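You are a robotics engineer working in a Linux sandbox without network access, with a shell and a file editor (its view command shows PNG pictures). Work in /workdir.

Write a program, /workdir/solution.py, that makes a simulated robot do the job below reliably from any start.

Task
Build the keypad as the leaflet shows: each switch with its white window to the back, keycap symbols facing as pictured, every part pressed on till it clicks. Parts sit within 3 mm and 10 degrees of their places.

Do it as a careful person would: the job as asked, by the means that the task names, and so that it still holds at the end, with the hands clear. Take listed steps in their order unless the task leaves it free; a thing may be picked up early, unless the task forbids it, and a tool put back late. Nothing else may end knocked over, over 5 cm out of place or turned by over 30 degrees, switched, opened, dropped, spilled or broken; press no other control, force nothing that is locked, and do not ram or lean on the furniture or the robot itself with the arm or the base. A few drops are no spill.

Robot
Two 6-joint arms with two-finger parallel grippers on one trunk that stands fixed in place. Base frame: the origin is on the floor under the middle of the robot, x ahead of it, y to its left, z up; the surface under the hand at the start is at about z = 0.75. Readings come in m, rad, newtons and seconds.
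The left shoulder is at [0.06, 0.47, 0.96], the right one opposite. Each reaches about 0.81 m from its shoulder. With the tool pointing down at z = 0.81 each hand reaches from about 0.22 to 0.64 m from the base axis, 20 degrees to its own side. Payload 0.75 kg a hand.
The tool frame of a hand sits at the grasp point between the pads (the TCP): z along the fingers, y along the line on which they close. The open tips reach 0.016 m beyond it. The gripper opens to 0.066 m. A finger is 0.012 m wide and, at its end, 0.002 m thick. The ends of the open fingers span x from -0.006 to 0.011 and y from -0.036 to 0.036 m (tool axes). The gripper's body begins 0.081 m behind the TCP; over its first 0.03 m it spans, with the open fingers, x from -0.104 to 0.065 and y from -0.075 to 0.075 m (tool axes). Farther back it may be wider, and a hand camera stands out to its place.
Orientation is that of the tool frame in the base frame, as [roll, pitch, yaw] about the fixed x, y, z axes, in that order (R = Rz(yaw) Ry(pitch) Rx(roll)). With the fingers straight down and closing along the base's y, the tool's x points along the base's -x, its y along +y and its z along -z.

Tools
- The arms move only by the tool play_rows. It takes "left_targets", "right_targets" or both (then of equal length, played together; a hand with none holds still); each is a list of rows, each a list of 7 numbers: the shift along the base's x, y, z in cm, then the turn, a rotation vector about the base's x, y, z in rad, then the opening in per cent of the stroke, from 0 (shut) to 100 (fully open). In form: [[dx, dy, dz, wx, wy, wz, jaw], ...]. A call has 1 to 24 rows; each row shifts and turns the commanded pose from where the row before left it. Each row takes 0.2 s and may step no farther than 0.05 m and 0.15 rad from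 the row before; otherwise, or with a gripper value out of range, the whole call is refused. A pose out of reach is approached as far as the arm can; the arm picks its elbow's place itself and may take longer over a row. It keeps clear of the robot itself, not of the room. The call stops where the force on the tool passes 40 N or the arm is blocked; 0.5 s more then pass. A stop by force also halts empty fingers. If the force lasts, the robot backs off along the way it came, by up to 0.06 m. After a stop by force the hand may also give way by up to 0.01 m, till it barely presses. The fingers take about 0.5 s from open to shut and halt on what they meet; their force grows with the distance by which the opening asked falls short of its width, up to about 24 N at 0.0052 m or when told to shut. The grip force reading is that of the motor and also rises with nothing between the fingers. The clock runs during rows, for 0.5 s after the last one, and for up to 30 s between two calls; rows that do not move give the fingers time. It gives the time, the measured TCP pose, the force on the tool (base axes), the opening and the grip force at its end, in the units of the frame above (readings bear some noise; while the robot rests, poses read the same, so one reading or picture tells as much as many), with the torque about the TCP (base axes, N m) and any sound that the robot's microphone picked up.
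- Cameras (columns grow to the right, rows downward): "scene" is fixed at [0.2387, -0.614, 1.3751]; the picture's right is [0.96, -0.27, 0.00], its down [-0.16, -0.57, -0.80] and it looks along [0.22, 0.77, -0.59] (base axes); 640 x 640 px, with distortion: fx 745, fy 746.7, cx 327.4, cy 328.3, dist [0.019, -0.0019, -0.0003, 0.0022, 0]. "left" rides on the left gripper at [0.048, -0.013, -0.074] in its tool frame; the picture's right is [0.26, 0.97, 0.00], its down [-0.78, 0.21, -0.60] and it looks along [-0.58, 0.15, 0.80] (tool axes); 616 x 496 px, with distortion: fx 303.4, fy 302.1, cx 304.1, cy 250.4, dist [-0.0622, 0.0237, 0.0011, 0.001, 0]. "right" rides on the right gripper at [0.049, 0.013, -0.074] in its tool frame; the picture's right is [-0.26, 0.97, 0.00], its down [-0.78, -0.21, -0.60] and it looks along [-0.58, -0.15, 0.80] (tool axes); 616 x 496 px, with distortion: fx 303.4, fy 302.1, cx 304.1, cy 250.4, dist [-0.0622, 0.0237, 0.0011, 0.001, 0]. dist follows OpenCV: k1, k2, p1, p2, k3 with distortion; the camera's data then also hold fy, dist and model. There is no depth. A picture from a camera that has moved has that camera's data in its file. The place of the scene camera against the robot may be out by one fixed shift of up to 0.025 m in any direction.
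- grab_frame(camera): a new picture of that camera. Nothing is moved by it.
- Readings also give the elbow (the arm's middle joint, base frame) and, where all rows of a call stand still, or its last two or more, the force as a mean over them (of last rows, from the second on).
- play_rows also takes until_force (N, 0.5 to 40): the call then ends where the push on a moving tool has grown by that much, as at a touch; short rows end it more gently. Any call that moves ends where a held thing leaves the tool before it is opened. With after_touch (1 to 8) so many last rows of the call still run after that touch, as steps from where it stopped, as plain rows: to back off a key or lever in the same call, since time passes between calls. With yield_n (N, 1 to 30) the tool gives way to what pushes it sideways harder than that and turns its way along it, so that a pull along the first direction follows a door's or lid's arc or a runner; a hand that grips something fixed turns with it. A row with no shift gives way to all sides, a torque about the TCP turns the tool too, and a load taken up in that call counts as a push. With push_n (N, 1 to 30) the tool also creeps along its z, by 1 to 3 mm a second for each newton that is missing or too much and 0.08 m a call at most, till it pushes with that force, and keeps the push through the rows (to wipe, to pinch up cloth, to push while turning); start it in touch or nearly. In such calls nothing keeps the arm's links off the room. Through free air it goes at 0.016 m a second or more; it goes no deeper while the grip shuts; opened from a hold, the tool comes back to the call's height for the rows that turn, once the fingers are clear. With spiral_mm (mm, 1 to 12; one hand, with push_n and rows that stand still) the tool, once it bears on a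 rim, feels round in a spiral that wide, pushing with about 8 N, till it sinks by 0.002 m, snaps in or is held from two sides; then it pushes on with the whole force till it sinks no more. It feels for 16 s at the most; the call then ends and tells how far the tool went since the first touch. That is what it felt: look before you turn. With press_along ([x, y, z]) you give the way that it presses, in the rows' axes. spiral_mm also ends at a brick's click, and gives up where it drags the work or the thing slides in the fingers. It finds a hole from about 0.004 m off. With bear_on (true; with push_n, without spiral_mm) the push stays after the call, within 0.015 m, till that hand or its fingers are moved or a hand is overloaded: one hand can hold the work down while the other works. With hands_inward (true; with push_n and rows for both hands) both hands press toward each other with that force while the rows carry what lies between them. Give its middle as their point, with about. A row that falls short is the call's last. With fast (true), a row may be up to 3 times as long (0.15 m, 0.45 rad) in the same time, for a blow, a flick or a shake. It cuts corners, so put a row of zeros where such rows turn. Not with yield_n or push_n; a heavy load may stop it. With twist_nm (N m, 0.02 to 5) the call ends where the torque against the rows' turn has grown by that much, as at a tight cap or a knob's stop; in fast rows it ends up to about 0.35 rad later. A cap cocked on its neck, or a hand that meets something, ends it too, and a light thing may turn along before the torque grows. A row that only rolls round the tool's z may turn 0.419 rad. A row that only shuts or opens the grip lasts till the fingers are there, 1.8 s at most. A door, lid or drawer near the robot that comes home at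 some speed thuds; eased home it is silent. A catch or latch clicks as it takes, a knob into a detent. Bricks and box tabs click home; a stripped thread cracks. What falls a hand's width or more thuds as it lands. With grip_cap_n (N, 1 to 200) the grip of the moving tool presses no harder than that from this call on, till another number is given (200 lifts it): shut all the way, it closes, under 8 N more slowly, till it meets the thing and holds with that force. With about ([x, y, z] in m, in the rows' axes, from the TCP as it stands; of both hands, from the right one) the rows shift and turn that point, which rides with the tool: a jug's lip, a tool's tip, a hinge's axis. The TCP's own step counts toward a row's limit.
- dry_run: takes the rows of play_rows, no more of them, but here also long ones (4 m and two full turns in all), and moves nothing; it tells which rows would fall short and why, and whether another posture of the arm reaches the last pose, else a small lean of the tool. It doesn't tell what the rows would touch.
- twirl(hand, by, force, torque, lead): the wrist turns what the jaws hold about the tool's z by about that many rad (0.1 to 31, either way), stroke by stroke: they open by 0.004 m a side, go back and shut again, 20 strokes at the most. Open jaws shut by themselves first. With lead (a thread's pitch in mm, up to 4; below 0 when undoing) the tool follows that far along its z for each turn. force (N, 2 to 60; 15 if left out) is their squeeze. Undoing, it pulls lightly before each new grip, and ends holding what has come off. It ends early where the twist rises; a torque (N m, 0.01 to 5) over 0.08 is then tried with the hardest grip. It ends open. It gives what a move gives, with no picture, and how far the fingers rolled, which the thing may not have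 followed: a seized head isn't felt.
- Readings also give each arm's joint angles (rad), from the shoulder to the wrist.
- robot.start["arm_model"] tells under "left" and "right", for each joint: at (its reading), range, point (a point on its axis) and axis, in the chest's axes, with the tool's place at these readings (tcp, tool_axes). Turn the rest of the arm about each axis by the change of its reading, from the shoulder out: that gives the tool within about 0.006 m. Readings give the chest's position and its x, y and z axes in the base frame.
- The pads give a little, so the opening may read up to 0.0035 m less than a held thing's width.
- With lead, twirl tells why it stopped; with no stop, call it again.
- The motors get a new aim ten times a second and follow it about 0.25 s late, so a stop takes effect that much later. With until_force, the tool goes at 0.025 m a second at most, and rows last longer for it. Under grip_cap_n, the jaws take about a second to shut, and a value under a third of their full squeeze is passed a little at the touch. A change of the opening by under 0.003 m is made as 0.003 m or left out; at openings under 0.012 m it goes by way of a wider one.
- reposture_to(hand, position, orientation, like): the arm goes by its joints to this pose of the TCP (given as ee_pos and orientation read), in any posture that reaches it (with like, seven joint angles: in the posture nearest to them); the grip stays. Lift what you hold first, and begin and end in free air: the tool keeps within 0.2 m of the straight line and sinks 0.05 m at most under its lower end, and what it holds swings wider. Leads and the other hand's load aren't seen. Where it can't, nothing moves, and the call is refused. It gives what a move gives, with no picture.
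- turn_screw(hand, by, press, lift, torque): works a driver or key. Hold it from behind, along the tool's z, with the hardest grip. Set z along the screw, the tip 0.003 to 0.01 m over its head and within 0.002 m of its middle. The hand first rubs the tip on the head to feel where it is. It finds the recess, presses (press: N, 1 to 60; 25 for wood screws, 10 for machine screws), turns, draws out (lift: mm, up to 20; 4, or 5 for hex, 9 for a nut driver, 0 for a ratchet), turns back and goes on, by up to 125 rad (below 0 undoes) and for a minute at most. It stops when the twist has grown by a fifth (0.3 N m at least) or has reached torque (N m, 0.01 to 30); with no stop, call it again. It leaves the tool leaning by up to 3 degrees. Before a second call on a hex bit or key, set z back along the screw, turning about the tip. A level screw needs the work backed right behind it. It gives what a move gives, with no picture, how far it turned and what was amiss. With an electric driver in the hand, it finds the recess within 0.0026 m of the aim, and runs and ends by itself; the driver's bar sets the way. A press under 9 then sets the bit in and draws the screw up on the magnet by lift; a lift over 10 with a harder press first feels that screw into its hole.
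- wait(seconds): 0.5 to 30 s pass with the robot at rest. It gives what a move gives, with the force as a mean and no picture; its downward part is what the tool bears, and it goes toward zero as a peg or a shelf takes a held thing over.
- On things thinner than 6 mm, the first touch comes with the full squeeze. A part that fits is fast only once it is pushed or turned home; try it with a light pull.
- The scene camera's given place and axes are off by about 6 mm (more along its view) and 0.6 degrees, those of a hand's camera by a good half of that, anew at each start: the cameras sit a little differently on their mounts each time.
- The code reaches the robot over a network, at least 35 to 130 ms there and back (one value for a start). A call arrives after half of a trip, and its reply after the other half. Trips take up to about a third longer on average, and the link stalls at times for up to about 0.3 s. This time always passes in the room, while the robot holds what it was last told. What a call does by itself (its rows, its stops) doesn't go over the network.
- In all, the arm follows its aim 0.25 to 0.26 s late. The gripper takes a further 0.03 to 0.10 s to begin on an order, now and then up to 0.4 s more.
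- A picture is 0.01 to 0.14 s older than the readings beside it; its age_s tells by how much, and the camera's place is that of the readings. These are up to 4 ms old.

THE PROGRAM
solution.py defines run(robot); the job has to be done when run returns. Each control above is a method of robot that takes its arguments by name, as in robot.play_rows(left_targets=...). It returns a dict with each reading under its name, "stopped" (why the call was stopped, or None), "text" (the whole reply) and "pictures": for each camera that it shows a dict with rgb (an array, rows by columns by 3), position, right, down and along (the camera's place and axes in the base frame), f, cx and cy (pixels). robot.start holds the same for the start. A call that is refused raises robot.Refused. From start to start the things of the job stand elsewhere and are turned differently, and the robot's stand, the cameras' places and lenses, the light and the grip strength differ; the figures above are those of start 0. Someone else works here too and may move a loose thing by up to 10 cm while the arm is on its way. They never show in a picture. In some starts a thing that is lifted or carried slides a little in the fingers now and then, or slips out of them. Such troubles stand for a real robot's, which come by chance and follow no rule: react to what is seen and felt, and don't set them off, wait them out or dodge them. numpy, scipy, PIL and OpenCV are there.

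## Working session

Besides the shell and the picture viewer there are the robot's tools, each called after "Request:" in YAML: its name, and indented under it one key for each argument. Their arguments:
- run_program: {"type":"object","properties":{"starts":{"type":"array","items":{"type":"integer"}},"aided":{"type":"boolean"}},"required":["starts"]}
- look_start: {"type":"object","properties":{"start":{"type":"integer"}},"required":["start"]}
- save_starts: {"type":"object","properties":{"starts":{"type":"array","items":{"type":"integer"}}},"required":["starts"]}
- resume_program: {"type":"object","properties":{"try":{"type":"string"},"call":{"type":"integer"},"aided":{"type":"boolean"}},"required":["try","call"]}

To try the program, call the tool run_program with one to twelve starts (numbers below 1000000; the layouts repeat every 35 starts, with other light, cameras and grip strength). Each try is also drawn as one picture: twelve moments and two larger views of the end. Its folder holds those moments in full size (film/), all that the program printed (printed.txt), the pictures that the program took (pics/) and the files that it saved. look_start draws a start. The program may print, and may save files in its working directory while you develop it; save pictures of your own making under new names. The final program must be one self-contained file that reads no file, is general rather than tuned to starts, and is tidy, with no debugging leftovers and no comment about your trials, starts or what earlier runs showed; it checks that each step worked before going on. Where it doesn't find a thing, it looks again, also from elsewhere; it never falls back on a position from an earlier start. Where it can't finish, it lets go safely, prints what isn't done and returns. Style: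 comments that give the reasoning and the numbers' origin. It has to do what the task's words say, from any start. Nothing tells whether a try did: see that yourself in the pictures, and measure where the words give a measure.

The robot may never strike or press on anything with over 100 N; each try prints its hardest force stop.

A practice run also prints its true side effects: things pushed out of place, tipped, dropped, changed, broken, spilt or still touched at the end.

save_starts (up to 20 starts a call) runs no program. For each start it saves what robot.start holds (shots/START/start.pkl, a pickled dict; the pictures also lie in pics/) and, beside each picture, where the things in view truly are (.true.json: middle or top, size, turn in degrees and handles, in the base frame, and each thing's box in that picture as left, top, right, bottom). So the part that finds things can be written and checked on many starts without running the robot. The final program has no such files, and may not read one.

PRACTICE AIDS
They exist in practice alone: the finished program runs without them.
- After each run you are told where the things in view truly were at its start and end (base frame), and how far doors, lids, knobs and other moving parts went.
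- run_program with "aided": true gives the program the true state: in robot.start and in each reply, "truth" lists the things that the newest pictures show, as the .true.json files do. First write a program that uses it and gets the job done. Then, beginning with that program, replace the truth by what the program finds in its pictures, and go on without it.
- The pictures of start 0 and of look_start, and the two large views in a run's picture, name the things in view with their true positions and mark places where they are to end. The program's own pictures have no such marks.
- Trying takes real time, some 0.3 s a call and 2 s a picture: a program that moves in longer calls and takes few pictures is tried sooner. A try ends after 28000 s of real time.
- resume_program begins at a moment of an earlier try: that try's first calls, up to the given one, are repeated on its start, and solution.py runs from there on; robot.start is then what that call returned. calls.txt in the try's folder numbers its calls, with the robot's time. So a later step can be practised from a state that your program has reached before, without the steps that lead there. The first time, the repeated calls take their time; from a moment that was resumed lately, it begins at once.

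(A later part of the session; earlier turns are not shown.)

View /tmp/m.png

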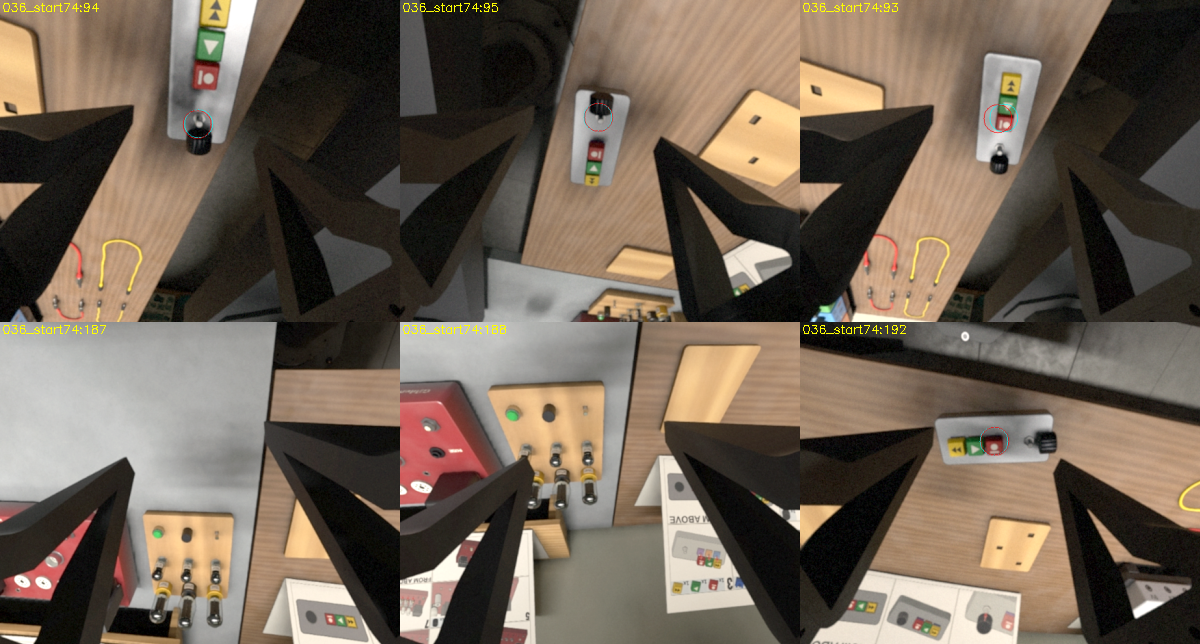

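```bash
cd /workdir && cat src/header.txt src/a_geometry.py src/b_arm.py src/e_hand.py src/g_robot.py
```

```text
"""Builds the three-key keypad: three switches, three keycaps, then the knob.

The arms are soft and their readings are some degrees off, while the parts fit
to a fraction of a millimetre. So everything is steered by the hand cameras:
drawn models of the case and the parts are fitted to the pictures, a held part is
measured against its seat in one and the same picture, and the last millimetre is
found by touch. A part counts as done when it has clicked and is seen in its seat.
"""
import copy
import itertools

import cv2
import numpy as np
from scipy.spatial.transform import Rotation

MM = 0.001
DEG = np.pi / 180
TABLE = 0.75
UP = np.array([0.0, 0.0, 1.0])


# ---------------------------------------------------------------- geometry

def rot(vector):
    return cv2.Rodrigues(np.asarray(vector, float))[0]


def rot_x(angle):
    return rot([angle, 0, 0])


def rot_y(angle):
    return rot([0, angle, 0])


def rot_z(angle):
    return rot([0, 0, angle])


def rotvec(matrix):
    return Rotation.from_matrix(matrix).as_rotvec()


def norm(vector):
    return float(np.linalg.norm(vector))


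def wrap(angle):
    return (angle + np.pi) % (2 * np.pi) - np.pi


def swing(a, b):
    """The shortest turn, as a rotation vector, from unit vector a to b."""
    axis = np.cross(a, b)
    return axis * np.arctan2(norm(axis), a @ b) / max(norm(axis), 1e-12)


class Pose:
    """A rigid frame; a @ b chains frames, a(points) carries points."""

    def __init__(self, p=(0, 0, 0), R=np.eye(3)):
        self.p = np.array(p, float)
        self.R = np.array(R, float)

    def __matmul__(self, other):
        return Pose(self(other.p), self.R @ other.R)

    def __call__(self, points):
        return np.asarray(points) @ self.R.T + self.p

    def inv(self):
        return Pose(-self.R.T @ self.p, self.R.T)

    def moved(self, shift, turn=(0, 0, 0)):
        """Shifted, and turned about its own origin, in the parent's axes."""
        return Pose(self.p + shift, rot(turn) @ self.R)

    def minus(self, other):
        """The shift and turn for which other.moved() gives this frame."""
        return np.r_[self.p - other.p, rotvec(self.R @ other.R.T)]

    @property
    def yaw(self):
        return np.arctan2(self.R[1, 0] - self.R[0, 1], self.R[0, 0] + self.R[1, 1])

    @property
    def tilt(self):
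        return np.arccos(np.clip(self.R[2, 2], -1, 1))


DOWN = np.diag([-1.0, 1.0, -1.0])


def pointing(yaw, lean=0.0, roll=0.0):
    """Tool axes with the camera looking toward yaw and the fingers leant that way."""
    return rot_z(yaw) @ rot_y(-lean) @ rot_x(roll) @ DOWN


from a_geometry import *  #DEV
# -------------------------------------------------------------------- arms

# Link lengths, from robot.start["arm_model"] turned back to zero readings.
UPPER_ARM = np.array([0.05955, 0.0, 0.3])
FOREARM = 0.3
WRIST_TO_TCP = 0.1998
STROKE = 0.066
# A joint rests short of its aim by its sag, and by a band of friction on the
# side it came from (rad, measured with slow sweeps of each joint).
SAG = np.array([0, -20, -8, 0, 2, 0]) * 1e-3
BAND = np.array([3.5, 9, 4.5, 1, 1.5, 2]) * 1e-3
# Stiffness of shoulder and elbow (N m/rad): motor torque against aim error.
SHOULDER_STIFFNESS, ELBOW_STIFFNESS = 140.0, 370.0


class Blocked(Exception):
    """A move cannot be made, or met something on its way."""


class Arm:
    """One arm, steered joint by joint so that sag and friction can be allowed for."""

    def __init__(self, robot, side):
        self.robot, self.side = robot, side
        self.sign = 1 if side == "left" else -1
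        self.shoulder = np.array([0.06, 0.47 * self.sign, 0.96])
        self.jaw = 100.0
        self.clicked = False
        self.take(robot.start)
        self.aim = self.q + SAG

    def forward(self, q):
        upper = rot_z(-self.sign * q[0]) @ rot_y(q[1])
        fore = upper @ rot_y(q[2])
        R = fore @ rot_z(-self.sign * q[3]) @ rot_y(q[4]) @ rot_z(-self.sign * q[5])
        return Pose(self.shoulder + upper @ UPPER_ARM + fore[:, 2] * FOREARM
                    + R[:, 2] * WRIST_TO_TCP, R)

    def joints(self, pose):
        """Elbow-up solution; a pose out of reach gives a straight arm."""
        wrist = pose.p - WRIST_TO_TCP * pose.R[:, 2] - self.shoulder
        heading = np.arctan2(wrist[1], wrist[0])
        upper, crank = norm(UPPER_ARM), np.arctan2(UPPER_ARM[0], UPPER_ARM[2])
        bend = np.arccos(np.clip((wrist @ wrist - upper ** 2 - FOREARM ** 2)
                                 / (2 * upper * FOREARM), -1, 1))
        rise = (np.arctan2(norm(wrist[:2]), wrist[2])
                - np.arctan2(FOREARM * np.sin(bend), upper + FOREARM * np.cos(bend)))
        M = (rot_z(heading) @ rot_y(rise + bend)).T @ pose.R
        return np.array([-self.sign * heading, rise - crank, bend + crank,
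                         -self.sign * np.arctan2(M[1, 2], M[0, 2]),
                         np.arccos(np.clip(M[2, 2], -1, 1)),
                         -self.sign * np.arctan2(M[2, 1], -M[2, 0])])

    @staticmethod
    def slack(q):
        """How far (rad) the posture is from a straight elbow or wrist, or a joint's end."""
        return min(q[2] - 0.38, 2.6 - q[2], q[4] - 0.2, 2.15 - q[4], 3.0 - abs(q[5]),
                   1.9 - abs(q[3]), 1.2 - q[1], 2.0 - abs(q[0]))

    def take(self, reply):
        turn = Rotation.from_euler("xyz", reply[self.side + "_orientation"])
        self.read = Pose(reply[self.side + "_ee_pos"], turn.as_matrix())
        self.q = self.joints(self.read)
        self.width = reply[self.side + "_grip_width"]
        self.force = np.array(reply[self.side + "_force"])

    def play(self, aims, jaws=None, **how):
        """Send joint aims, one a row; longer steps are split to fit the row limits."""
        rows, last = [], self.forward(self.aim)
        for i, aim in enumerate(aims):
            pose = self.forward(aim)
            step = pose.minus(last)
            count = int(max(norm(step[:3]) / 0.048, norm(step[3:]) / 0.148)) + 1
            self.jaw = self.jaw if jaws is None else jaws[i]
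            row = np.r_[step[:3] * 100 / count, step[3:] / count, self.jaw]
            rows += [row.tolist()] * count
            last = pose
        self.aim = np.array(aims[-1])
        for first in range(0, len(rows), 24):
            reply = self.robot.play_rows(**{self.side + "_targets": rows[first:first + 24]}, **how)
            self.take(reply)
            if hasattr(self, "trace"): self.trace(rows, reply)  #DEV
            self.listen(reply)
            if reply["stopped"]:
                self.aim = self.q + SAG
                raise Blocked(reply["stopped"])

    def route(self, start, goal, stride):
        """Postures from start to goal: an arc about the shoulder, with the wrist
        rolled the way round that keeps it inside its range."""
        def coordinates(q):
            pose = self.forward(q)
            arm = pose.p - self.shoulder
            lean = swing(-UP, pose.R[:, 2])
            yaw = Pose(R=rot(-lean) @ pose.R @ DOWN).yaw
            near = self.sign * (q[5] + q[3] * np.cos(q[4]) - q[0])
            return np.r_[np.arctan2(arm[1], arm[0]), norm(arm[:2]), arm[2], lean,
                         near + wrap(yaw - near)]

        a, b = coordinates(start), coordinates(goal)
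        length = norm([(b[0] - a[0]) * max(a[1], b[1]), b[1] - a[1], b[2] - a[2]])
        count = int(max(length / stride, norm(b[3:] - a[3:]) / 0.135)) + 1
        path = []
        for t in np.arange(1, count + 1) / count:
            c = a + t * (b - a)
            place = self.shoulder + [c[1] * np.cos(c[0]), c[1] * np.sin(c[0]), c[2]]
            path.append(self.joints(Pose(place, rot(c[3:6]) @ rot_z(c[6]) @ DOWN)))
        return path

    def move(self, *poses, stride=0.03, jaw=None, free=True, **how):
        """Go through poses as the motors read them. A free move also corrects the
        aim by what was missed; one that may end in contact must not."""
        aims, here = [], self.q
        for pose in poses:
            goal = self.joints(pose)
            if self.slack(goal) < -0.06 and norm(pose.p - self.read.p) > 0.05:
                raise Blocked("out of reach")
            path = self.route(here, goal, stride)
            for i, q in enumerate(path):
                ahead = q - (path[i - 3] if i >= 3 else here)
                aims.append(q + SAG + BAND * np.clip(ahead / 0.002, -1, 1))
            here = goal
        if jaw is not None:
            self.jaw = min(100.0, 100 * jaw / STROKE)
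        # After a long step the arm needs one more row to come to rest.
        self.play(aims + aims[-1:] * (stride > 0.02), **how)
        if free:
            # Aims scatter by about 2.5 mrad, so half of a small miss is chance.
            miss = np.clip(self.q - here, -0.02, 0.02)
            self.aim += miss - np.clip(miss / 2, -0.0025, 0.0025)

    def bears(self):
        """Whether the tool leans on something; friction alone reads up to about 10 N."""
        return self.force[2] > 14

    def listen(self, reply):
        sounds = [line for line in reply["text"].splitlines() if line.startswith("heard")]
        self.clicked |= any("snap" in sound or "click" in sound for sound in sounds)

    def grip(self, opening):
        self.jaw = min(100.0, 100 * opening / STROKE)
        self.play([self.aim] * 2)

    def load(self, newtons):
        """The change of aim that presses straight down; shifting the aim down
        instead would tip the stiff wrist and drag the work sideways."""
        arm = norm((self.read.p - self.shoulder)[:2])
        elbow = (rot_y(self.q[1]) @ UPPER_ARM)[0]
        return newtons * np.array([0, arm / SHOULDER_STIFFNESS,
                                   (arm - elbow) / ELBOW_STIFFNESS, 0, 0, 0])


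from d_vision import *  #DEV
# ------------------------------------------------------- the camera's mount

# The hand's frame has the tool's axes, with its origin between the very ends of
# the fingers. A finger is a wedge; these are its corners at the end and 31 mm
# behind it (mm from the gripping face), fitted to pictures of both hands.
FINGER_END = np.array([[5, 1.7, 0], [-5, 1.7, 0], [-5, 0, 0], [5, 0, 0]], float)
FINGER_BACK = np.array([[11.1, 15.4, -31], [-16, 15.4, -31], [-16, 3, -31], [11.1, 3, -31]])
TIPS_IN_TOOL = Pose([0.0025, 0, 0.016])


def finger_section(side, width, back):
    """The corners of the finger on that side (+1, -1), back mm behind its end."""
    corners = FINGER_END + (FINGER_BACK - FINGER_END) * back / 31 + [0, width / 2 / MM, 0]
    return (corners * [1, side, 1])[::side]


def finger_shapes(width):
    return [(Shape().block(finger_section(side, width, 31), finger_section(side, width, 0),
                           DARK, plain=True)
             .block(finger_section(side, width, 37), finger_section(side, width, 31),
                    VAGUE, plain=True), Pose()) for side in (1, -1)]


def finger_covers(view, hand, width):
    """The outlines of both fingers in the picture, run on to beyond its edge."""
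    covers = []
    for side in (1, -1):
        corners = np.vstack([finger_section(side, width, back) for back in (0, 20, 40, 55)])
        pixels = view.project(hand(corners * MM))
        lowest = pixels[pixels[:, 1].argmax()]
        pixels = np.vstack([pixels, lowest + [side * 40, 300], lowest + [side * 900, 300]])
        covers.append(cv2.convexHull(pixels.astype(np.float32))[:, 0])
    return covers


def find_fingers(view, hand, width):
    """Where the hand is against its camera, which sits up to a centimetre off on
    its mount: the shift with the most dark inside and light outside, then edges."""
    shapes = finger_shapes(width)
    line = Outline(view, [(shape, hand) for shape, _ in shapes], [])
    steps = np.arange(-13, 14) * MM
    shifts = np.array(list(itertools.product(steps, steps[4:-4], steps))) @ hand.R.T
    pixels = view.project(line.points[::3] + shifts[:, None])
    outside, inside = (np.log(view.sample(pixels + k * line.normals[::3]).mean(2).clip(0) + 10)
                       for k in (2.5, -2.5))
    contrast = np.clip(outside - inside, -0.3, 0.3).mean(1)
    fits = []
    for _ in range(5):
        best = shifts[contrast.argmax()]
        contrast[np.linalg.norm(shifts - best, axis=1) < 3.5 * MM] = -1
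        fits.append(fit(view, shapes, hand.moved(best), [5 * MM] * 3 + [0.3 * DEG] * 3,
                        hand, (3, 1.5, 1), []))
    return max(fits, key=lambda result: result[1])[0]
from f_parts import *  #DEV
from b_arm import *  #DEV
# ---------------------------------------------------- an arm with its camera


class Hand(Arm):
    """An arm that is told where its fingertips should truly be.

    The hand leans up to 7 degrees from its reading. That lean stays nearly the
    same when seen from the shoulder, so it is learnt once and turned with the arm."""

    def __init__(self, robot, side):
        super().__init__(robot, side)
        self.lean, self.rise = np.zeros(3), 0.0
        self.camera_in_tool = self.read.inv() @ View(robot.start["pictures"][side]).pose
        self.camera = TIPS_IN_TOOL.inv() @ self.camera_in_tool
        self.gains, self.frames = np.ones(3), 1
        self.calibrated = False
        self.held, self.held_at, self.held_width = None, None, 0.0

    def heading(self, place):
        return rot_z(np.arctan2(*(place - self.shoulder)[1::-1]))

    def span(self, place):
        return np.linalg.norm((place - self.shoulder)[..., :2], axis=-1)

    def height_error(self, lean, axis):
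        """Most of the lean is in the wrist, so it lifts or lowers a slanting tool as if
        about a point 0.14 behind it (fitted to the heights at which things were seen)."""
        return (self.rise + 0.14 * np.cross(lean, axis)[2]) * UP

    def truly(self, read):
        lean = self.heading(read.p) @ self.lean
        return read.moved(self.height_error(lean, read.R[:, 2]), lean) @ TIPS_IN_TOOL

    def as_read(self, pose):
        tool = pose @ TIPS_IN_TOOL.inv()
        lean = self.heading(tool.p) @ self.lean
        return tool.moved(-self.height_error(lean, rot(-lean) @ tool.R[:, 2]), -lean)

    @property
    def pose(self):
        return self.truly(self.read)

    def holds(self):
        return self.held is not None and self.width > 0.65 * self.held_width

    def room(self, pose):
        return self.slack(self.joints(self.as_read(pose)))

    def way(self, poses):
        """The postures by which go() passes through poses."""
        stops = [self.q] + [self.joints(self.as_read(pose)) for pose in poses]
        return [q for a, b in zip(stops, stops[1:]) for q in self.route(a, b, 0.03)]

    def go(self, *poses, **how):
        self.move(*[self.as_read(pose) for pose in poses], **how)

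    def joint_step(self, shift, yaw=0.0):
        """The change of posture for a move of a few millimetres. The waist and elbow
        stick and then jump, so they rest; the wrist aims the tips, at 0.3 degrees a mm."""
        joints, rows = [1, 3, 4, 5], [0, 1, 2, 5]
        here = self.truly(self.forward(self.q))
        J = np.array([self.truly(self.forward(self.q + 1e-4 * np.eye(6)[j])).minus(here)
                      for j in joints]).T / 1e-4
        step = np.zeros(6)
        step[joints] = np.linalg.solve(J[rows], np.r_[shift, yaw])
        return step

    def nudge(self, pose, **how):
        miss = pose.minus(self.pose)
        self.move(self.forward(self.q + self.joint_step(miss[:3], miss[5])), **how)

    def reach(self, pose, within=0.6 * MM, height=1.0 * MM):
        """Repeat short moves till the fingertips are near their place. They come
        from above, since the shoulder jumps by millimetres when it turns back."""
        for _ in range(6):
            miss = pose.minus(self.pose)
            if self.bears():
                break
            if norm(miss[:2]) > 5 * MM or norm(miss[3:5]) > 2.5 * DEG:
                self.go(pose.moved(min(max(-miss[2], 0), 3 * MM) * UP), stride=0.006)
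            elif abs(miss[2]) > height:
                self.nudge(pose.moved(0.5 * height * UP), stride=0.004)
            elif norm(miss[:2]) > within or abs(miss[5]) > 1.5 * DEG:
                self.nudge(pose.moved(-miss[2] * UP), stride=0.004)
            else:
                break

    def touch(self, pose, way, depths):
        """Go to each of these depths (mm) beyond pose till the tool stays behind. The arm
        is so soft that it then bears with some 10 N, too little to tell from friction."""
        for depth in depths:
            goal = pose.moved(depth * MM * way)
            self.go(goal, stride=0.003, free=False)
            if self.pose.p[2] - goal.p[2] > 2.5 * MM:
                return

    def place_view(self, view):
        view.hand = self.truly(view.read)
        view.pose = view.hand @ self.camera
        view.covers = finger_covers(view, view.hand, view.width)
        if view.load:
            view.covers.append(silhouette(view, view.load[0], view.hand @ view.load[1]))
        return view

    def look(self, frames=1):
        """A picture; the mean of several frames has less grain."""
        replies = [self.robot.grab_frame(camera=self.side) for _ in range(frames)]
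        for reply in replies:
            self.listen(reply)
        pictures = [reply["pictures"][self.side] for reply in replies]
        rgb = np.mean([picture["rgb"] for picture in pictures], 0) * self.gains
        view = View(dict(pictures[-1], rgb=rgb))
        view.read, view.width = view.pose @ self.camera_in_tool.inv(), self.width
        view.load = self.held and (self.held.shape, self.held_at)
        self.read, self.q = view.read, self.joints(view.read)
        self.place_view(view)
        if hasattr(self, "saw"): self.saw(self, view, pictures[-1], replies[-1].get("truth"))  #DEV
        return view

    def calibrate(self, views):
        """Learn the camera's mount, colour cast and grain from views of the table. In
        the mean of pictures from several places only the fingers stay sharp."""
        blend = copy.copy(views[0])
        blend.image = np.mean([view.image for view in views], 0)
        hand = find_fingers(blend, blend.hand, blend.width)
        self.camera = hand.inv() @ blend.pose
        spots = np.array(list(itertools.product(np.arange(0.28, 0.5, 0.01),
                                                np.arange(-0.1, 0.25, 0.01), [TABLE])))
        wood = np.vstack([view.sample(view.project(spots)[None])[0][view.shows(spots)]
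                          for view in map(self.place_view, views)]) + 1
        self.gains = WOOD_RGB / np.median(wood / wood.mean(1, keepdims=True), 0) / WOOD_RGB.mean()
        for view in views:
            view.image *= self.gains
        self.frames = int(np.clip(np.median([view.grain for view in views]) / 0.55, 1, 3))
        self.calibrated = True

    def level(self, view, case):
        """Learn the lean and height error from the case, which lies level on the table."""
        before = view.pose.inv() @ case
        self.lean = self.lean + self.heading(view.read.p).T @ swing(case.R[:, 2], UP)
        self.rise += TABLE + CASE_HEIGHT - (self.place_view(view).pose @ before).p[2]
        return self.place_view(view).pose @ before
```

```bash
cd /workdir && cat src/i_plan.py; cat dev/k.sh dev/o.sh; cat /tmp/kn2.py
```

```text
from g_robot import *  #DEV
from h_table import *  #DEV
# ---------------------------------------------------------------- planning

# Corners of the hand behind its fingers (mm): the fingers' rail, the housing on one
# side, the camera on the other, and the wrist.
HULL = MM * np.vstack([ring(70, 150, -90), ring(70, 150, -127), ring(70, 75, -90),
                       ring(50, 56, -97, x=-81), ring(50, 56, -150, x=-81),
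                       ring(28, 66, -90, x=49), ring(70, 70, -216)])
# Balls on the hand (centre and radius, mm) that the robot holds off a crosswise edge of
# its own body at this x and z; fitted to what dry_run tells.
BALLS = MM * np.array([[0, 0, -195, 101], [8, -6, -44, 125], [-109, 0, -137, 80],
                       [-5, 58, -65, 97], [-5, -58, -65, 97]])
BODY_EDGE = (0.1, 0.817)
# Between these distances from its shoulder an arm holds a position to a millimetre.
STEADY = (0.38, 0.51)
# Leans at which the hand's body still clears a bare table.
LEANS = np.array([-35, -27, -15, 0, 15, 27, 35, 42, 50]) * DEG
# How far beyond a thing's origin the fingertips go. On a switch they take the flange:
# higher up it squirts out, lower down they meet the case before it is in.
DEPTH = {"switch": 2.2 * MM, "cap": 1.5 * MM, "knob": 2.5 * MM, "case": 13 * MM}
# A grasp begins with a look from this far back.
STANDOFF = 0.04


class Trouble(Exception):
    """A step did not come out as it should."""


def lifted(pose, height):
    return pose.moved(max(TABLE + height - pose.p[2], 0) * UP)


def backed(pose, distance):
    return pose.moved(-distance * pose.R[:, 2])


class Planner:
    """Chooses poses and ways for the hands. Costs are in units of one small risk."""

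    def __init__(self):
        self.table = self.case = self.builder = None
        self.loose, self.shunned = [], []

    def case_height(self, points):
        """The height over the table, at these points, of the case with all on it."""
        if self.case.pose is None:
            return np.zeros(len(points))
        x, y, _ = np.abs(self.case.pose.inv()(points)).T
        return np.select([(x < 0.052) & (y < 0.014), (x < 0.063) & (y < 0.03)], [0.042, 0.024])

    def risk(self, hand, pose, slack=None):
        """The cost of a pose: for the body in things, and joints near their ends."""
        slack = hand.room(pose) if slack is None else slack
        points = pose(HULL)
        height = 0.026
        if self.table is not None:
            height = np.maximum(self.table.at(self.table.height, points), self.case_height(points))
        sunk = (TABLE + height - points[:, 2]).max()
        gaps = (pose(BALLS[:, :3])[:, ::2] - BODY_EDGE).clip(0)
        trunk = (BALLS[:, 3] + 0.006 - np.hypot(*gaps.T)).max()
        return (max(sunk, 0) / 0.005 + max(trunk, 0) / 0.002 + 5 * max(0.12 - slack, 0)
                + 100 * (slack < 0))

    def way(self, hand, goal):
        """Poses that lead to goal: up, across and down, drawn back from the leaflet
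        and stood upright where the straight way would brush something."""
        def clear_of_all(pose):
            place = np.r_[min(pose.p[0], 0.36), pose.p[1], max(pose.p[2], TABLE + 0.14)]
            place[:2] += (hand.shoulder - place)[:2] * max(1 - 0.46 / hand.span(place), 0)
            return Pose(place, rot(swing(pose.R[:, 2], -UP)) @ pose.R)

        def cost(way):
            postures = hand.way(way)
            return 0.01 * len(postures) + max(
                self.risk(hand, hand.truly(hand.forward(q)), hand.slack(q) + 0.04) for q in postures)

        height = 0.065 if norm(goal.minus(hand.pose)[:2]) > 0.02 else 0.0
        first, last = lifted(hand.pose, height), lifted(goal, height)
        detours = [[], [clear_of_all(first)], [clear_of_all(last)],
                   [clear_of_all(first), clear_of_all(last)]]
        return min(([first, *detour, last, goal] for detour in detours), key=cost)

    def vantage(self, hand, place, distance, anew):
        """The cost and pose for looking at place from about that distance; if anew, from
        another side than now. The line of sight passes between the fingertips, or over
        what they hold."""
        options = []
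        for yaw, lean, extra in itertools.product(np.arange(-180, 180, 20) * DEG,
                                                  np.array([-12, 0, 15, 30]) * DEG,
                                                  (0, 0.05, 0.1, 0.2)):
            R = pointing(yaw, lean)
            ray = R @ [-0.15 if hand.held else -0.4, 0.1 * hand.sign, 0.92]
            pose = Pose(place - ray / norm(ray) * (distance + extra) - R @ hand.camera.p, R)
            options.append((self.risk(hand, pose) + 25 * extra + 2 * lean ** 2
                            + (-0.4 if anew else 0.1) * norm(pose.minus(hand.pose)[3:]), pose))
        return min(options, key=lambda option: option[0])

    @staticmethod
    def hold(thing, R):
        """The fingertips' pose on the thing; their lower corner stays off its floor."""
        # A part on its side is taller, and its distance is judged less well.
        depth = DEPTH[thing.kind] + 3 * MM * (abs(thing.pose.R[2, 2]) < 0.5)
        place = thing.pose.p + depth * R[:, 2]
        place[2] = max(place[2], thing.floor(thing.pose) + 1.5 * MM + 5 * MM * abs(R[2, 0]))
        return Pose(place, R)

    def grasp_risk(self, hand, thing, pose):
        """Also counts the fingers on a neighbour, and lines on which a grasp has failed."""
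        section = [finger_section(side, thing.width + 12 * MM, back)
                   for side in (1, -1) for back in (0, 12)]
        points = pose(np.vstack(section) * MM)
        crowded = sum(np.linalg.norm(points - other.pose.p, axis=1).min() < 0.014
                      for other in self.loose if other is not thing and other.pose is not None)
        if thing is not self.case:
            crowded += np.any(TABLE + self.case_height(points) > points[:, 2] + 3 * MM)
        if pose.p[2] < TABLE + 0.011:
            # Racks are 9 mm high. One under both fingers is one that the thing stands on.
            on_rack = self.table.at(self.table.racks, points).reshape(2, -1).mean(1)
            crowded += 3.5 * min(2 * np.ptp(on_rack), 1)
        alike = np.array([line @ pose.R[:, 1] for line in thing.missed])
        return (max(self.risk(hand, pose), self.risk(hand, backed(pose, STANDOFF)))
                + 4 * crowded + (alike ** 8 * (2 + 0.5 * alike)).sum())

    def final_grasp(self, part, limit):
        """Tool axes with which the builder can take the part straight to its seat, or None
        if that costs over limit. The fingers close from front to back, where the neighbours leave room."""
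        hand = self.builder
        if part.pose.tilt > 45 * DEG:
            return None
        axes = part.pose.R if part.pose.tilt > 10 * DEG else rot_z(part.pose.yaw)
        turns = np.arange(0, 360, 30 if part.kind == "knob" else 180) * DEG
        poses = [self.hold(part, axes @ pointing(turn)) for turn in turns]
        # A nearly straight arm finds the depth of the grasp too coarsely.
        costs = [self.grasp_risk(hand, part, pose) + 9 * (hand.joints(pose)[2] < 0.85) for pose in poses]
        choice = np.argmin([cost + 0.1 * abs(hand.joints(pose)[5]) + 2 * abs(pose.R[2, 1])
                            for cost, pose in zip(costs, poses)])
        return poses[choice].R if costs[choice] < limit else None

    def bench_cost(self, hand, case):
        """What speaks against hand building on the case there, with either grasp."""
        seats = case(np.array([[KEY_X[0] * MM, 0, 0], [SHAFT_X * MM, 0, 0]]))
        span = hand.span(seats)
        return (max(self.risk(hand, Pose(seat, pointing(case.yaw + turn)))
                    for seat in seats for turn in (0, np.pi))
                + max(span.max() - STEADY[1], STEADY[0] - span.min(), 0) / 0.015)

    def spots(self, thing):
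        """Bare places for the thing in the builder's steady reach, as (cost, pose)."""
        table, hand = self.table, self.builder
        points = table.points[::5, ::5][table.room[::5, ::5] > 0.02]
        span = hand.span(points)
        cost = (np.maximum(span - STEADY[1] + 0.01, STEADY[0] - span).clip(0) / 0.02
                + (points[:, 0] - table.leaflet + 0.14).clip(0) / 0.01
                + (0.255 - points[:, 0]).clip(0) / 0.01
                + sum(4 * (np.linalg.norm(points - place, axis=1) < 0.06) for place in self.shunned))
        gap = np.linalg.norm((points - self.case.pose.p)[:, :2], axis=1)
        if thing is self.case:
            outline = np.vstack([ring(120, 54, 0), ring(60, 54, 0), ring(0, 74, 0), ring(120, 0, 0),
                                 ring(60, 0, 0), ring(0, 30, 0)]) * MM
            yaws = np.arange(0, 180, 15) * DEG
            room = np.array([table.at(table.room, points[:, None] + outline @ rot_z(yaw).T).min(1)
                             for yaw in yaws])
            cost = cost + gap + (0.025 - room).clip(0) / 0.01 + 50 * (room < 0.008)
        else:
            yaws = [0.0]
            cost = (cost + gap + (0.045 - table.at(table.room, points)).clip(0) / 0.008
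                    + (0.11 - gap).clip(0) / 0.01 + (0.3 - points[:, 0]).clip(0) / 0.02)[None]
        chosen = []
        for k, i in zip(*np.unravel_index(np.argsort(cost, axis=None)[:4000], cost.shape)):
            if len(chosen) < 24 and cost[k, i] < 50 and all(
                    norm(points[i] - pose.p) + 0.04 * abs(np.sin(yaws[k] - pose.yaw)) > 0.03
                    for _, pose in chosen):
                chosen.append((cost[k, i], Pose(points[i], rot_z(yaws[k]))))
        if thing is self.case:
            chosen = [(cost + self.bench_cost(hand, pose.moved(CASE_HEIGHT * UP)), pose)
                      for cost, pose in chosen]
        return chosen

    def berth(self, hand, thing, spots, lean):
        """The cost, place and tool axes for setting the thing down with that lean. One
        that lies on its head has to be taken once more there, leaning the other way."""
        leans = [lean, (-27 if lean > 0 else 35) * DEG] if thing.pose.tilt > 125 * DEG else [lean]
        options = [(np.inf, None, None)]
        for cost, spot in sorted(spots, key=lambda option: option[0]):
            if cost < min(option[0] for option in options):
                turns = np.arange(0, 360, 180 if thing is self.case else 30) * DEG
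                for turn in turns:
                    poses = [Pose(spot.p + 0.006 * UP, pointing(spot.yaw + turn, each)) for each in leans]
                    options.append((cost + max(self.risk(hand, pose) for pose in poses)
                                    + 0.05 * abs(hand.joints(poses[0])[5]), spot.p, poses[0].R))
        return min(options, key=lambda option: option[0])

    @staticmethod
    def tilt_cost(thing, tilt):
        """A cap or knob that is set down askew falls upright; a switch may stay leaning.
        Of a thing that lies on its head, one turn can only bring it on to its side."""
        allowed = {"case": 15, "switch": 15, "cap": 35, "knob": 30}[thing.kind] * DEG
        return min((tilt / allowed) ** 2, 4 + 4 * tilt)

    def ferry(self, hands, thing):
        """The cheapest way to take the thing to a bare place and stand it upright, as
        (cost, hand, tool axes for taking it, place, tool axes there)."""
        spots, pose = self.spots(thing), thing.pose
        # A part on its side can also be held end to end, though not stood up that way.
        lying = thing is not self.case and abs(pose.R[2, 2]) < 0.5
        faces = pose.R[:, 1:2] if thing is self.case else pose.R[:, :2 + lying]
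        if thing.kind == "knob" and lying:
            faces = np.c_[np.cross(UP, pose.R[:, 2]), pose.R[:, 2]]
        square = [np.arctan2(face[1], face[0]) + k * np.pi / 2
                  for face in faces.T for k in (1, -1) if abs(face[2]) < 0.8]
        askew = [0] if thing is self.case else [0, -15, 15, -30, 30, 45]
        options = []
        for hand in hands:
            berths = {lean: self.berth(hand, thing, spots, lean) for lean in LEANS}
            for yaw, off, lean in itertools.product(square, np.array(askew) * DEG, LEANS):
                R = pointing(yaw + off, lean)
                skew = np.arccos(min(np.abs(R[:, 1] @ faces).max(), 1))
                if thing.kind == "knob":
                    skew = min(skew, np.arcsin(min(abs(pose.R[:, 2] @ R[:, 1]), 1)))
                cost = (self.grasp_risk(hand, thing, self.hold(thing, R)) + (skew / 0.35) ** 2
                        + lean ** 2 + 0.3 * (hand is not self.builder))
                for berth_cost, place, final in berths.values():
                    if place is not None:
                        tilt = Pose(R=final @ R.T @ pose.R).tilt
                        options.append((cost + berth_cost + self.tilt_cost(thing, tilt),
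                                        hand, R, place, final))
        return min(options, key=lambda option: option[0], default=(np.inf,) * 5)
#!/bin/bash
# k.sh RUN from to : key lines only
bash dev/o.sh $1 ${2:-0} ${3:-999} "landed\|gauge\|track case\|in hand\|spot case\|press\|calibrated${4:+\\|$4}" | sed -E 's/ \(the readings.*//; s/; the commanded.*//; s/stopped in row [0-9]+ \([a-z]+ hand\): //'
#!/bin/bash
# o.sh RUN from to : compact out.txt between views
awk -v a=$2 -v b=$3 '{v=substr($2,2)+0} v>=a && v<=b' runs/$1*/out.txt | grep -v "${4:-zzz}" | sed -E 's/ +/ /g; s/\[ /[/g; s/^[0-9]+s //; s/ switch/S/; s/ cap/C/; s/ F \[.*//' | cut -c1-140
import sys; sys.path.insert(0,'/tmp')
from kn import *
K=part_list()[-1]; ims=[]; bad=0; rows=[]
for r,i,d,n,ref in D:
    t=d['truth']['knob']
    if n[0]=='in hand' or (t['tilt']<20 and n[0]!='spot'): continue
    v=load(d)
    if norm((n[3].p-t['centre'])[:2])>0.03: continue
    s,p=recognise(v,K,v.on_level(v.project(n[3].p),TABLE+.012))
    if p is None: print(r,i,'none'); continue
    T=min(p.tilt,np.pi-p.tilt)/DEG; tt=min(t['tilt'],180-t['tilt'])
    ok=abs(T-tt)<12; bad+=not ok; rows.append((t['tilt']>20,s))
    if t['tilt']>20 or not ok:
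        if not ok: print(r,i,n[0],'T',round(p.tilt/DEG),t['tilt'],[round(x[0],2) for x in recognise.last])
        ims.append((ok,label(overlay(v,[(K.shape,p)],zoom=2,half=50),f"{r[-2:]}v{i} {p.tilt/DEG:.0f}/{t['tilt']} {s:.2f}")))
rows=np.array(rows); print('bad',bad,'of',len(rows),'score up',np.percentile(rows[rows[:,0]==0,1],[0,10,50]).round(2).tolist(),'lying',np.percentile(rows[rows[:,0]==1,1],[0,10,50]).round(2).tolist())
show([im for ok,im in sorted(ims,key=lambda x:x[0])][:18],6)
```

```bash
cd /workdir && cat dev/sunk.py; ls runs | tail -30 | tr '\n' ' '; for r in 036_start74 036_start91 036_start105 034_start43; do echo == $r; awk '/SEATED red cap/{f=1} f' runs/$r/out.txt | grep -E "landed|gauge|press|in hand|floor|SEATED|SETBACK" | head -24 | sed -E 's/ +/ /g; s/\[ /[/g; s/^[0-9]+s //' | cut -c1-170; done
```

```text
import re,glob,sys,numpy as np
np.set_printoptions(precision=1,suppress=True,linewidth=200)
R={'switch':[],'cap':[],'knob':[]}; rim={'switch':5.6,'cap':14.7,'knob':20.7}
for pat in sys.argv[1:]:
  for f in sorted(glob.glob(f'/workdir/runs/{pat}/out.txt')):
    land=None;kind=None
    for l in open(f):
        v=lambda s:[float(x) for x in s.split()]
        m=re.search(r'landed \[(.*?)\]',l)
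        if m: land=v(m[1])
        m=re.search(r'in hand .*?(switch|cap|knob)',l)
        if m: kind=m[1]
        m=re.search(r'gauge \[(.*?)\].*TRUE \[(.*?)\]',l)
        if m and land: R[kind].append([v(m[1])[2],rim[kind]+land[2],v(m[2])[2],*(np.array(v(m[1]))-v(m[2]))[:2]]); land=None
for k,r in R.items():
    r=np.array(r); e=r[:,:2]-r[:,2:3]
    print(k,len(r),'vision,motor bias',e.mean(0),'sd',e.std(0),'max',np.abs(e).max(0),'mean-of-two sd',e.mean(1).std().round(1),'xy sd',r[:,3:].std(0))
    for z in np.unique(r[:,2].round()):
        s=r[r[:,2].round()==z]; print('   true',z,len(s),'vis',s[:,0].min(),s[:,0].max(),'mot',s[:,1].min().round(1),s[:,1].max().round(1))
029_start39 029_start42 029_start47 029_start58 030_start39 030_start47 030_start58 031_start47 031_start58 032_start55 032_start59 032_start70 032_start71 033_start38 033_start40 033_start43 033_start44 033_start62 034_start38 034_start43 034_start44 034_start53 034_start62 035_start74 035_start76 036_start105 036_start74 036_start90 036_start91 036_start94 == 036_start74
v80 SEATED red cap TRUE [-0.1 0. 12. ] y0 T0
v87 floor 1.2 [-9.6 8.5 21.9]
v88 in hand knob 0.78 [-0.8 -0. -1.2] [-0.3 -1. ]
v88 gauge [-1.1 0.2 60.3] [0.1 0.6 0.5] TRUE [-0.3 -0.4 62. ] y122 T0 F [1.2 -0.9 -3.3]
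v89 in hand knob 0.73 [-0.8 0.1 -1.4] [-0.4 0. ]
v89 gauge [-0.3 -0.5 24.9] [1.1 -0.3 -0.4] TRUE [0.7 -0.6 27. ] y121 T0 F [0.6 -0.1 3. ]
v89 landed [1.7 -0.3 -2.5] [-3.7 6.4 5. ]
v90 in hand knob 0.75 [-0.8 0.1 -1.1] [-0.3 0.7]
v90 gauge [1.2 0.2 18.3] [1.2 -1.5 -0.4] TRUE [2.8 -0.1 21. ] y121 T1 F [-3.7 6.4 5. ]
v90 press 14 [-0.3 4.4 13.9] [290.2 175.7 782.4] 
v90 press 18 [0. 3.3 17.3] [290.4 176.3 780.1] 
v90 press 22 [3.4 0.4 14.3] [290.4 177.7 774.9] 
v90 press 26 [3.7 0.3 19.4] [290.1 178.1 773. ] 
v90 press 30 [2.2 1.7 21.7] [290.1 178.1 772.9] 
v92 SETBACK the knob is not seen to be home
v131 SETBACK the knob is not to be seen
v166 SETBACK the knob is not to be seen
v191 SETBACK stopped in row 15 (left hand): the force on the tool passed its limit at 40 N (the readings are from after the stop); the commanded pose is now the measured 
v227 SETBACK the knob is not to be seen
v262 SETBACK the knob is not to be seen
v297 SETBACK the knob is not to be seen
v333 SETBACK the knob is not to be seen
v372 SETBACK the knob is not to be seen
v407 SETBACK the knob is not to be seen
== 036_start91
v104 SEATED red cap TRUE [-0.1 0. 12. ] y1 T0
v108 floor -0.55 [-7.4 12.2 9. ]
v109 in hand knob 1.39 [-0.7 0.1 -2.6] [-0.1 0.7]
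v109 gauge [-2.5 1.7 68.8] [-0.6 0.6 -0.3] TRUE [-2.2 1.7 69. ] y-128 T2 F [5.3 -6.4 -3.2]
v110 in hand knob 1.34 [-0.7 0.1 -2.7] [0.1 0.9]
v110 gauge [1.5 -0.7 31.1] [-0.5 0.4 -0.6] TRUE [1.8 -0.3 31. ] y-129 T1 F [1.4 -2.1 3.4]
v110 landed [-0.2 2.3 -0.3] [-4.7 2.5 9.1]
v110 landed [-0.6 0.4 -1.8] [-3.1 2.6 3.2]
v111 in hand knob 1.13 [-0.6 0.1 -2.8] [-0. 1.]
v111 gauge [0.4 0.3 18.8] [0.5 0.9 -0.2] TRUE [0.6 1.3 19. ] y-128 T2 F [-3.1 2.6 3.2]
v111 press 14 [-1.8 0.2 14.4] [339.4 191.4 778.9] 
v111 press 18 [-0.9 -1.4 17.1] [339.5 191.4 777.5] SNAP
v112 SEATED knob TRUE [-0.8 0.9 10. ] y-130 T0
== 036_start105
v94 SEATED red cap TRUE [-0.1 0. 12. ] y1 T0
v98 floor -0.2 [-7.4 4.4 10. ]
v99 in hand knob 1.37 [0.7 0.1 -1.4] [0.3 -3.1]
v99 gauge [-0. -3.6 61.9] [0.9 -3.7 -0. ] TRUE [-0.1 -3.6 63. ] y136 T1 F [10.3 -2.1 -1.9]
v100 in hand knob 0.93 [0.6 0. -1.3] [-0.1 -3. ]
v100 gauge [-2. -0.6 29. ] [0.5 -0.1 0.3] TRUE [-2. -0.6 30. ] y136 T3 F [-13.7 2.5 1.6]
v100 landed [-0.1 0.4 -2.8] [-9.2 2.2 2. ]
v101 in hand knob 0.96 [0.7 0.1 -1.4] [-0.1 -3.3]
v101 gauge [0. 0.2 18.5] [-0. -0.7 0.3] TRUE [-0. -0.6 19. ] y136 T3 F [-9.2 2.2 2. ]
v101 press 14 [-2.2 1.5 16.7] [551.8 360.5 779.2] SNAP
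v102 SEATED knob TRUE [0. 0.4 10. ] y136 T0
== 034_start43
v91 SEATED red cap TRUE [-0.1 0. 12. ] y1 T0
v98 floor 2.07 [-0.5 -0.3 16.3]
v99 in hand knob 1.08 [1.5 0. -0.9] [0.4 -1.5]
v99 gauge [1.2 4.9 63.7] [1.2 2.1 -1.4] TRUE [0.7 5.7 63. ] y30 T1 F [5.4 6.5 -3.1]
v100 in hand knob 0.75 [1.7 -0.1 -1.3] [0.1 -2. ]
v100 gauge [1.4 -2.2 29.6] [-0.1 0.8 0.5] TRUE [1.6 -2.8 29. ] y32 T3 F [0. -2.3 1.9]
v100 landed [1.1 -1.7 0.9] [-3.9 -6.9 9.6]
v100 landed [1.2 -0.3 -3.7] [0.4 -2.1 1.8]
v101 in hand knob 0.71 [1.5 0.1 -1.2] [0.2 -1.3]
v101 gauge [0. -0.4 16.6] [-0.5 -0.1 0.1] TRUE [0.1 -0.4 16. ] y31 T4 F [0.4 -2.1 1.8]
v101 press 14 [-0.1 -0.4 14.2] [272.2 -154.2 779.9] []
v101 press 18 [1.6 -0.2 13.9] [272.3 -154.7 776.2] []
v101 press 22 [3.4 2.8 16.9] [272.2 -155.1 773.3] []
v101 press 26 [2.2 1.6 20.9] [272.2 -155.1 773.2] []
v102 in hand knob 0.51 [2.7 0.3 -0.8] [0.8 -1.5]
v102 SETBACK the knob has turned in the fingers
v108 floor 1.42 [-1.4 -1.2 21.3]
v109 in hand knob 0.82 [-1.1 0.1 -2.9] [0.2 -0.6]
v109 gauge [1.3 1.5 58. ] [0.1 0.2 -0.2] TRUE [0.4 1.2 57. ] y27 T2 F [0.4 -0.5 -2.1]
v110 in hand knob 0.75 [-1.4 0. -2.5] [0.2 -1.6]
v110 gauge [-1.6 1.8 27.8] [0.5 1.3 0.2] TRUE [-2.5 2. 28. ] y27 T2 F [1.6 1. 2.7]
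v110 landed [0.5 -0.2 -3. ] [-1. -1.8 2.4]
v111 in hand knob 0.78 [-1.6 0. -2.2] [0.2 -2.2]
v111 gauge [0.1 -0.1 17.6] [-0.8 1.1 0.4] TRUE [-0.1 -0.7 18. ] y27 T3 F [-1. -1.8 2.4]
```

```bash
cd /workdir && python dev/sunk.py '03*' '029*' '028*' '027*'; grep -h "floor" runs/034*/out.txt runs/036*/out.txt | awk '{print $4}' | sort -n | tr '\n' ' '
```

```text
switch 116 vision,motor bias [-0.1 -1. ] sd [0.9 6.4] max [ 3.2 42.9] mean-of-two sd 3.3 xy sd [0.7 0.5]
   true 2.0 8 vis 0.8 5.2 mot 2.4 5.1
   true 3.0 27 vis 1.8 5.5 mot 2.3 5.9
   true 4.0 38 vis 3.0 5.1 mot 2.9 5.2
   true 5.0 25 vis 3.2 5.6 mot 3.5 5.2
   true 6.0 13 vis 4.4 6.2 mot 4.4 6.8
   true 8.0 2 vis 4.8 5.9 mot 4.2 4.9
   true 41.0 1 vis 40.6 40.6 mot 5.8 5.8
   true 47.0 1 vis 47.4 47.4 mot 5.4 5.4
   true 48.0 1 vis 48.2 48.2 mot 5.1 5.1
cap 62 vision,motor bias [ 0.5 -0.2] sd [0.6 5.8] max [ 2.6 45.5] mean-of-two sd 2.9 xy sd [0.6 0.4]
   true 12.0 1 vis 12.7 12.7 mot 13.0 13.0
   true 13.0 57 vis 11.4 15.6 mot 12.6 15.7
   true 14.0 3 vis 13.0 13.5 mot 13.3 13.4
   true 59.0 1 vis 59.5 59.5 mot 13.5 13.5
knob 36 vision,motor bias [-0.9 -0.9] sd [0.9 1.1] max [2.8 3.5] mean-of-two sd 1.0 xy sd [0.7 0.5]
   true 15.0 3 vis 14.6 15.7 mot 14.4 16.0
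   true 16.0 2 vis 15.3 16.6 mot 16.3 17.0
   true 17.0 2 vis 16.7 17.8 mot 16.9 18.1
   true 18.0 3 vis 17.4 17.6 mot 17.7 17.9
   true 19.0 8 vis 17.3 19.0 mot 17.4 19.0
   true 20.0 12 vis 17.6 19.5 mot 18.0 19.2
   true 21.0 5 vis 18.2 19.3 mot 17.8 19.6
   true 22.0 1 vis 20.7 20.7 mot 18.5 18.5
-3.21 -3.09 -2.29 -2.27 -1.67 -1.65 -1.57 -1.29 -1.21 -1.18 -1.17 -1.07 -1.04 -1.02 -0.91 -0.88 -0.86 -0.85 -0.83 -0.78 -0.72 -0.69 -0.65 -0.64 -0.55 -0.55 -0.55 -0.54 -0.54 -0.5 -0.44 -0.44 -0.43 -0.38 -0.35 -0.31 -0.29 -0.26 -0.2 -0.19 -0.17 -0.16 -0.12 -0.1 -0.09 -0.04 0.0 0.01 0.17 0.26 0.27 0.28 0.3 0.32 0.48 0.48 0.51 0.51 0.56 0.6 0.73 0.84 0.93 0.96 0.98 1.0 1.06 1.07 1.16 1.17 1.2 1.2 1.31 1.42 1.56 1.74 1.87 2.05 2.07 2.11 2.78 
```

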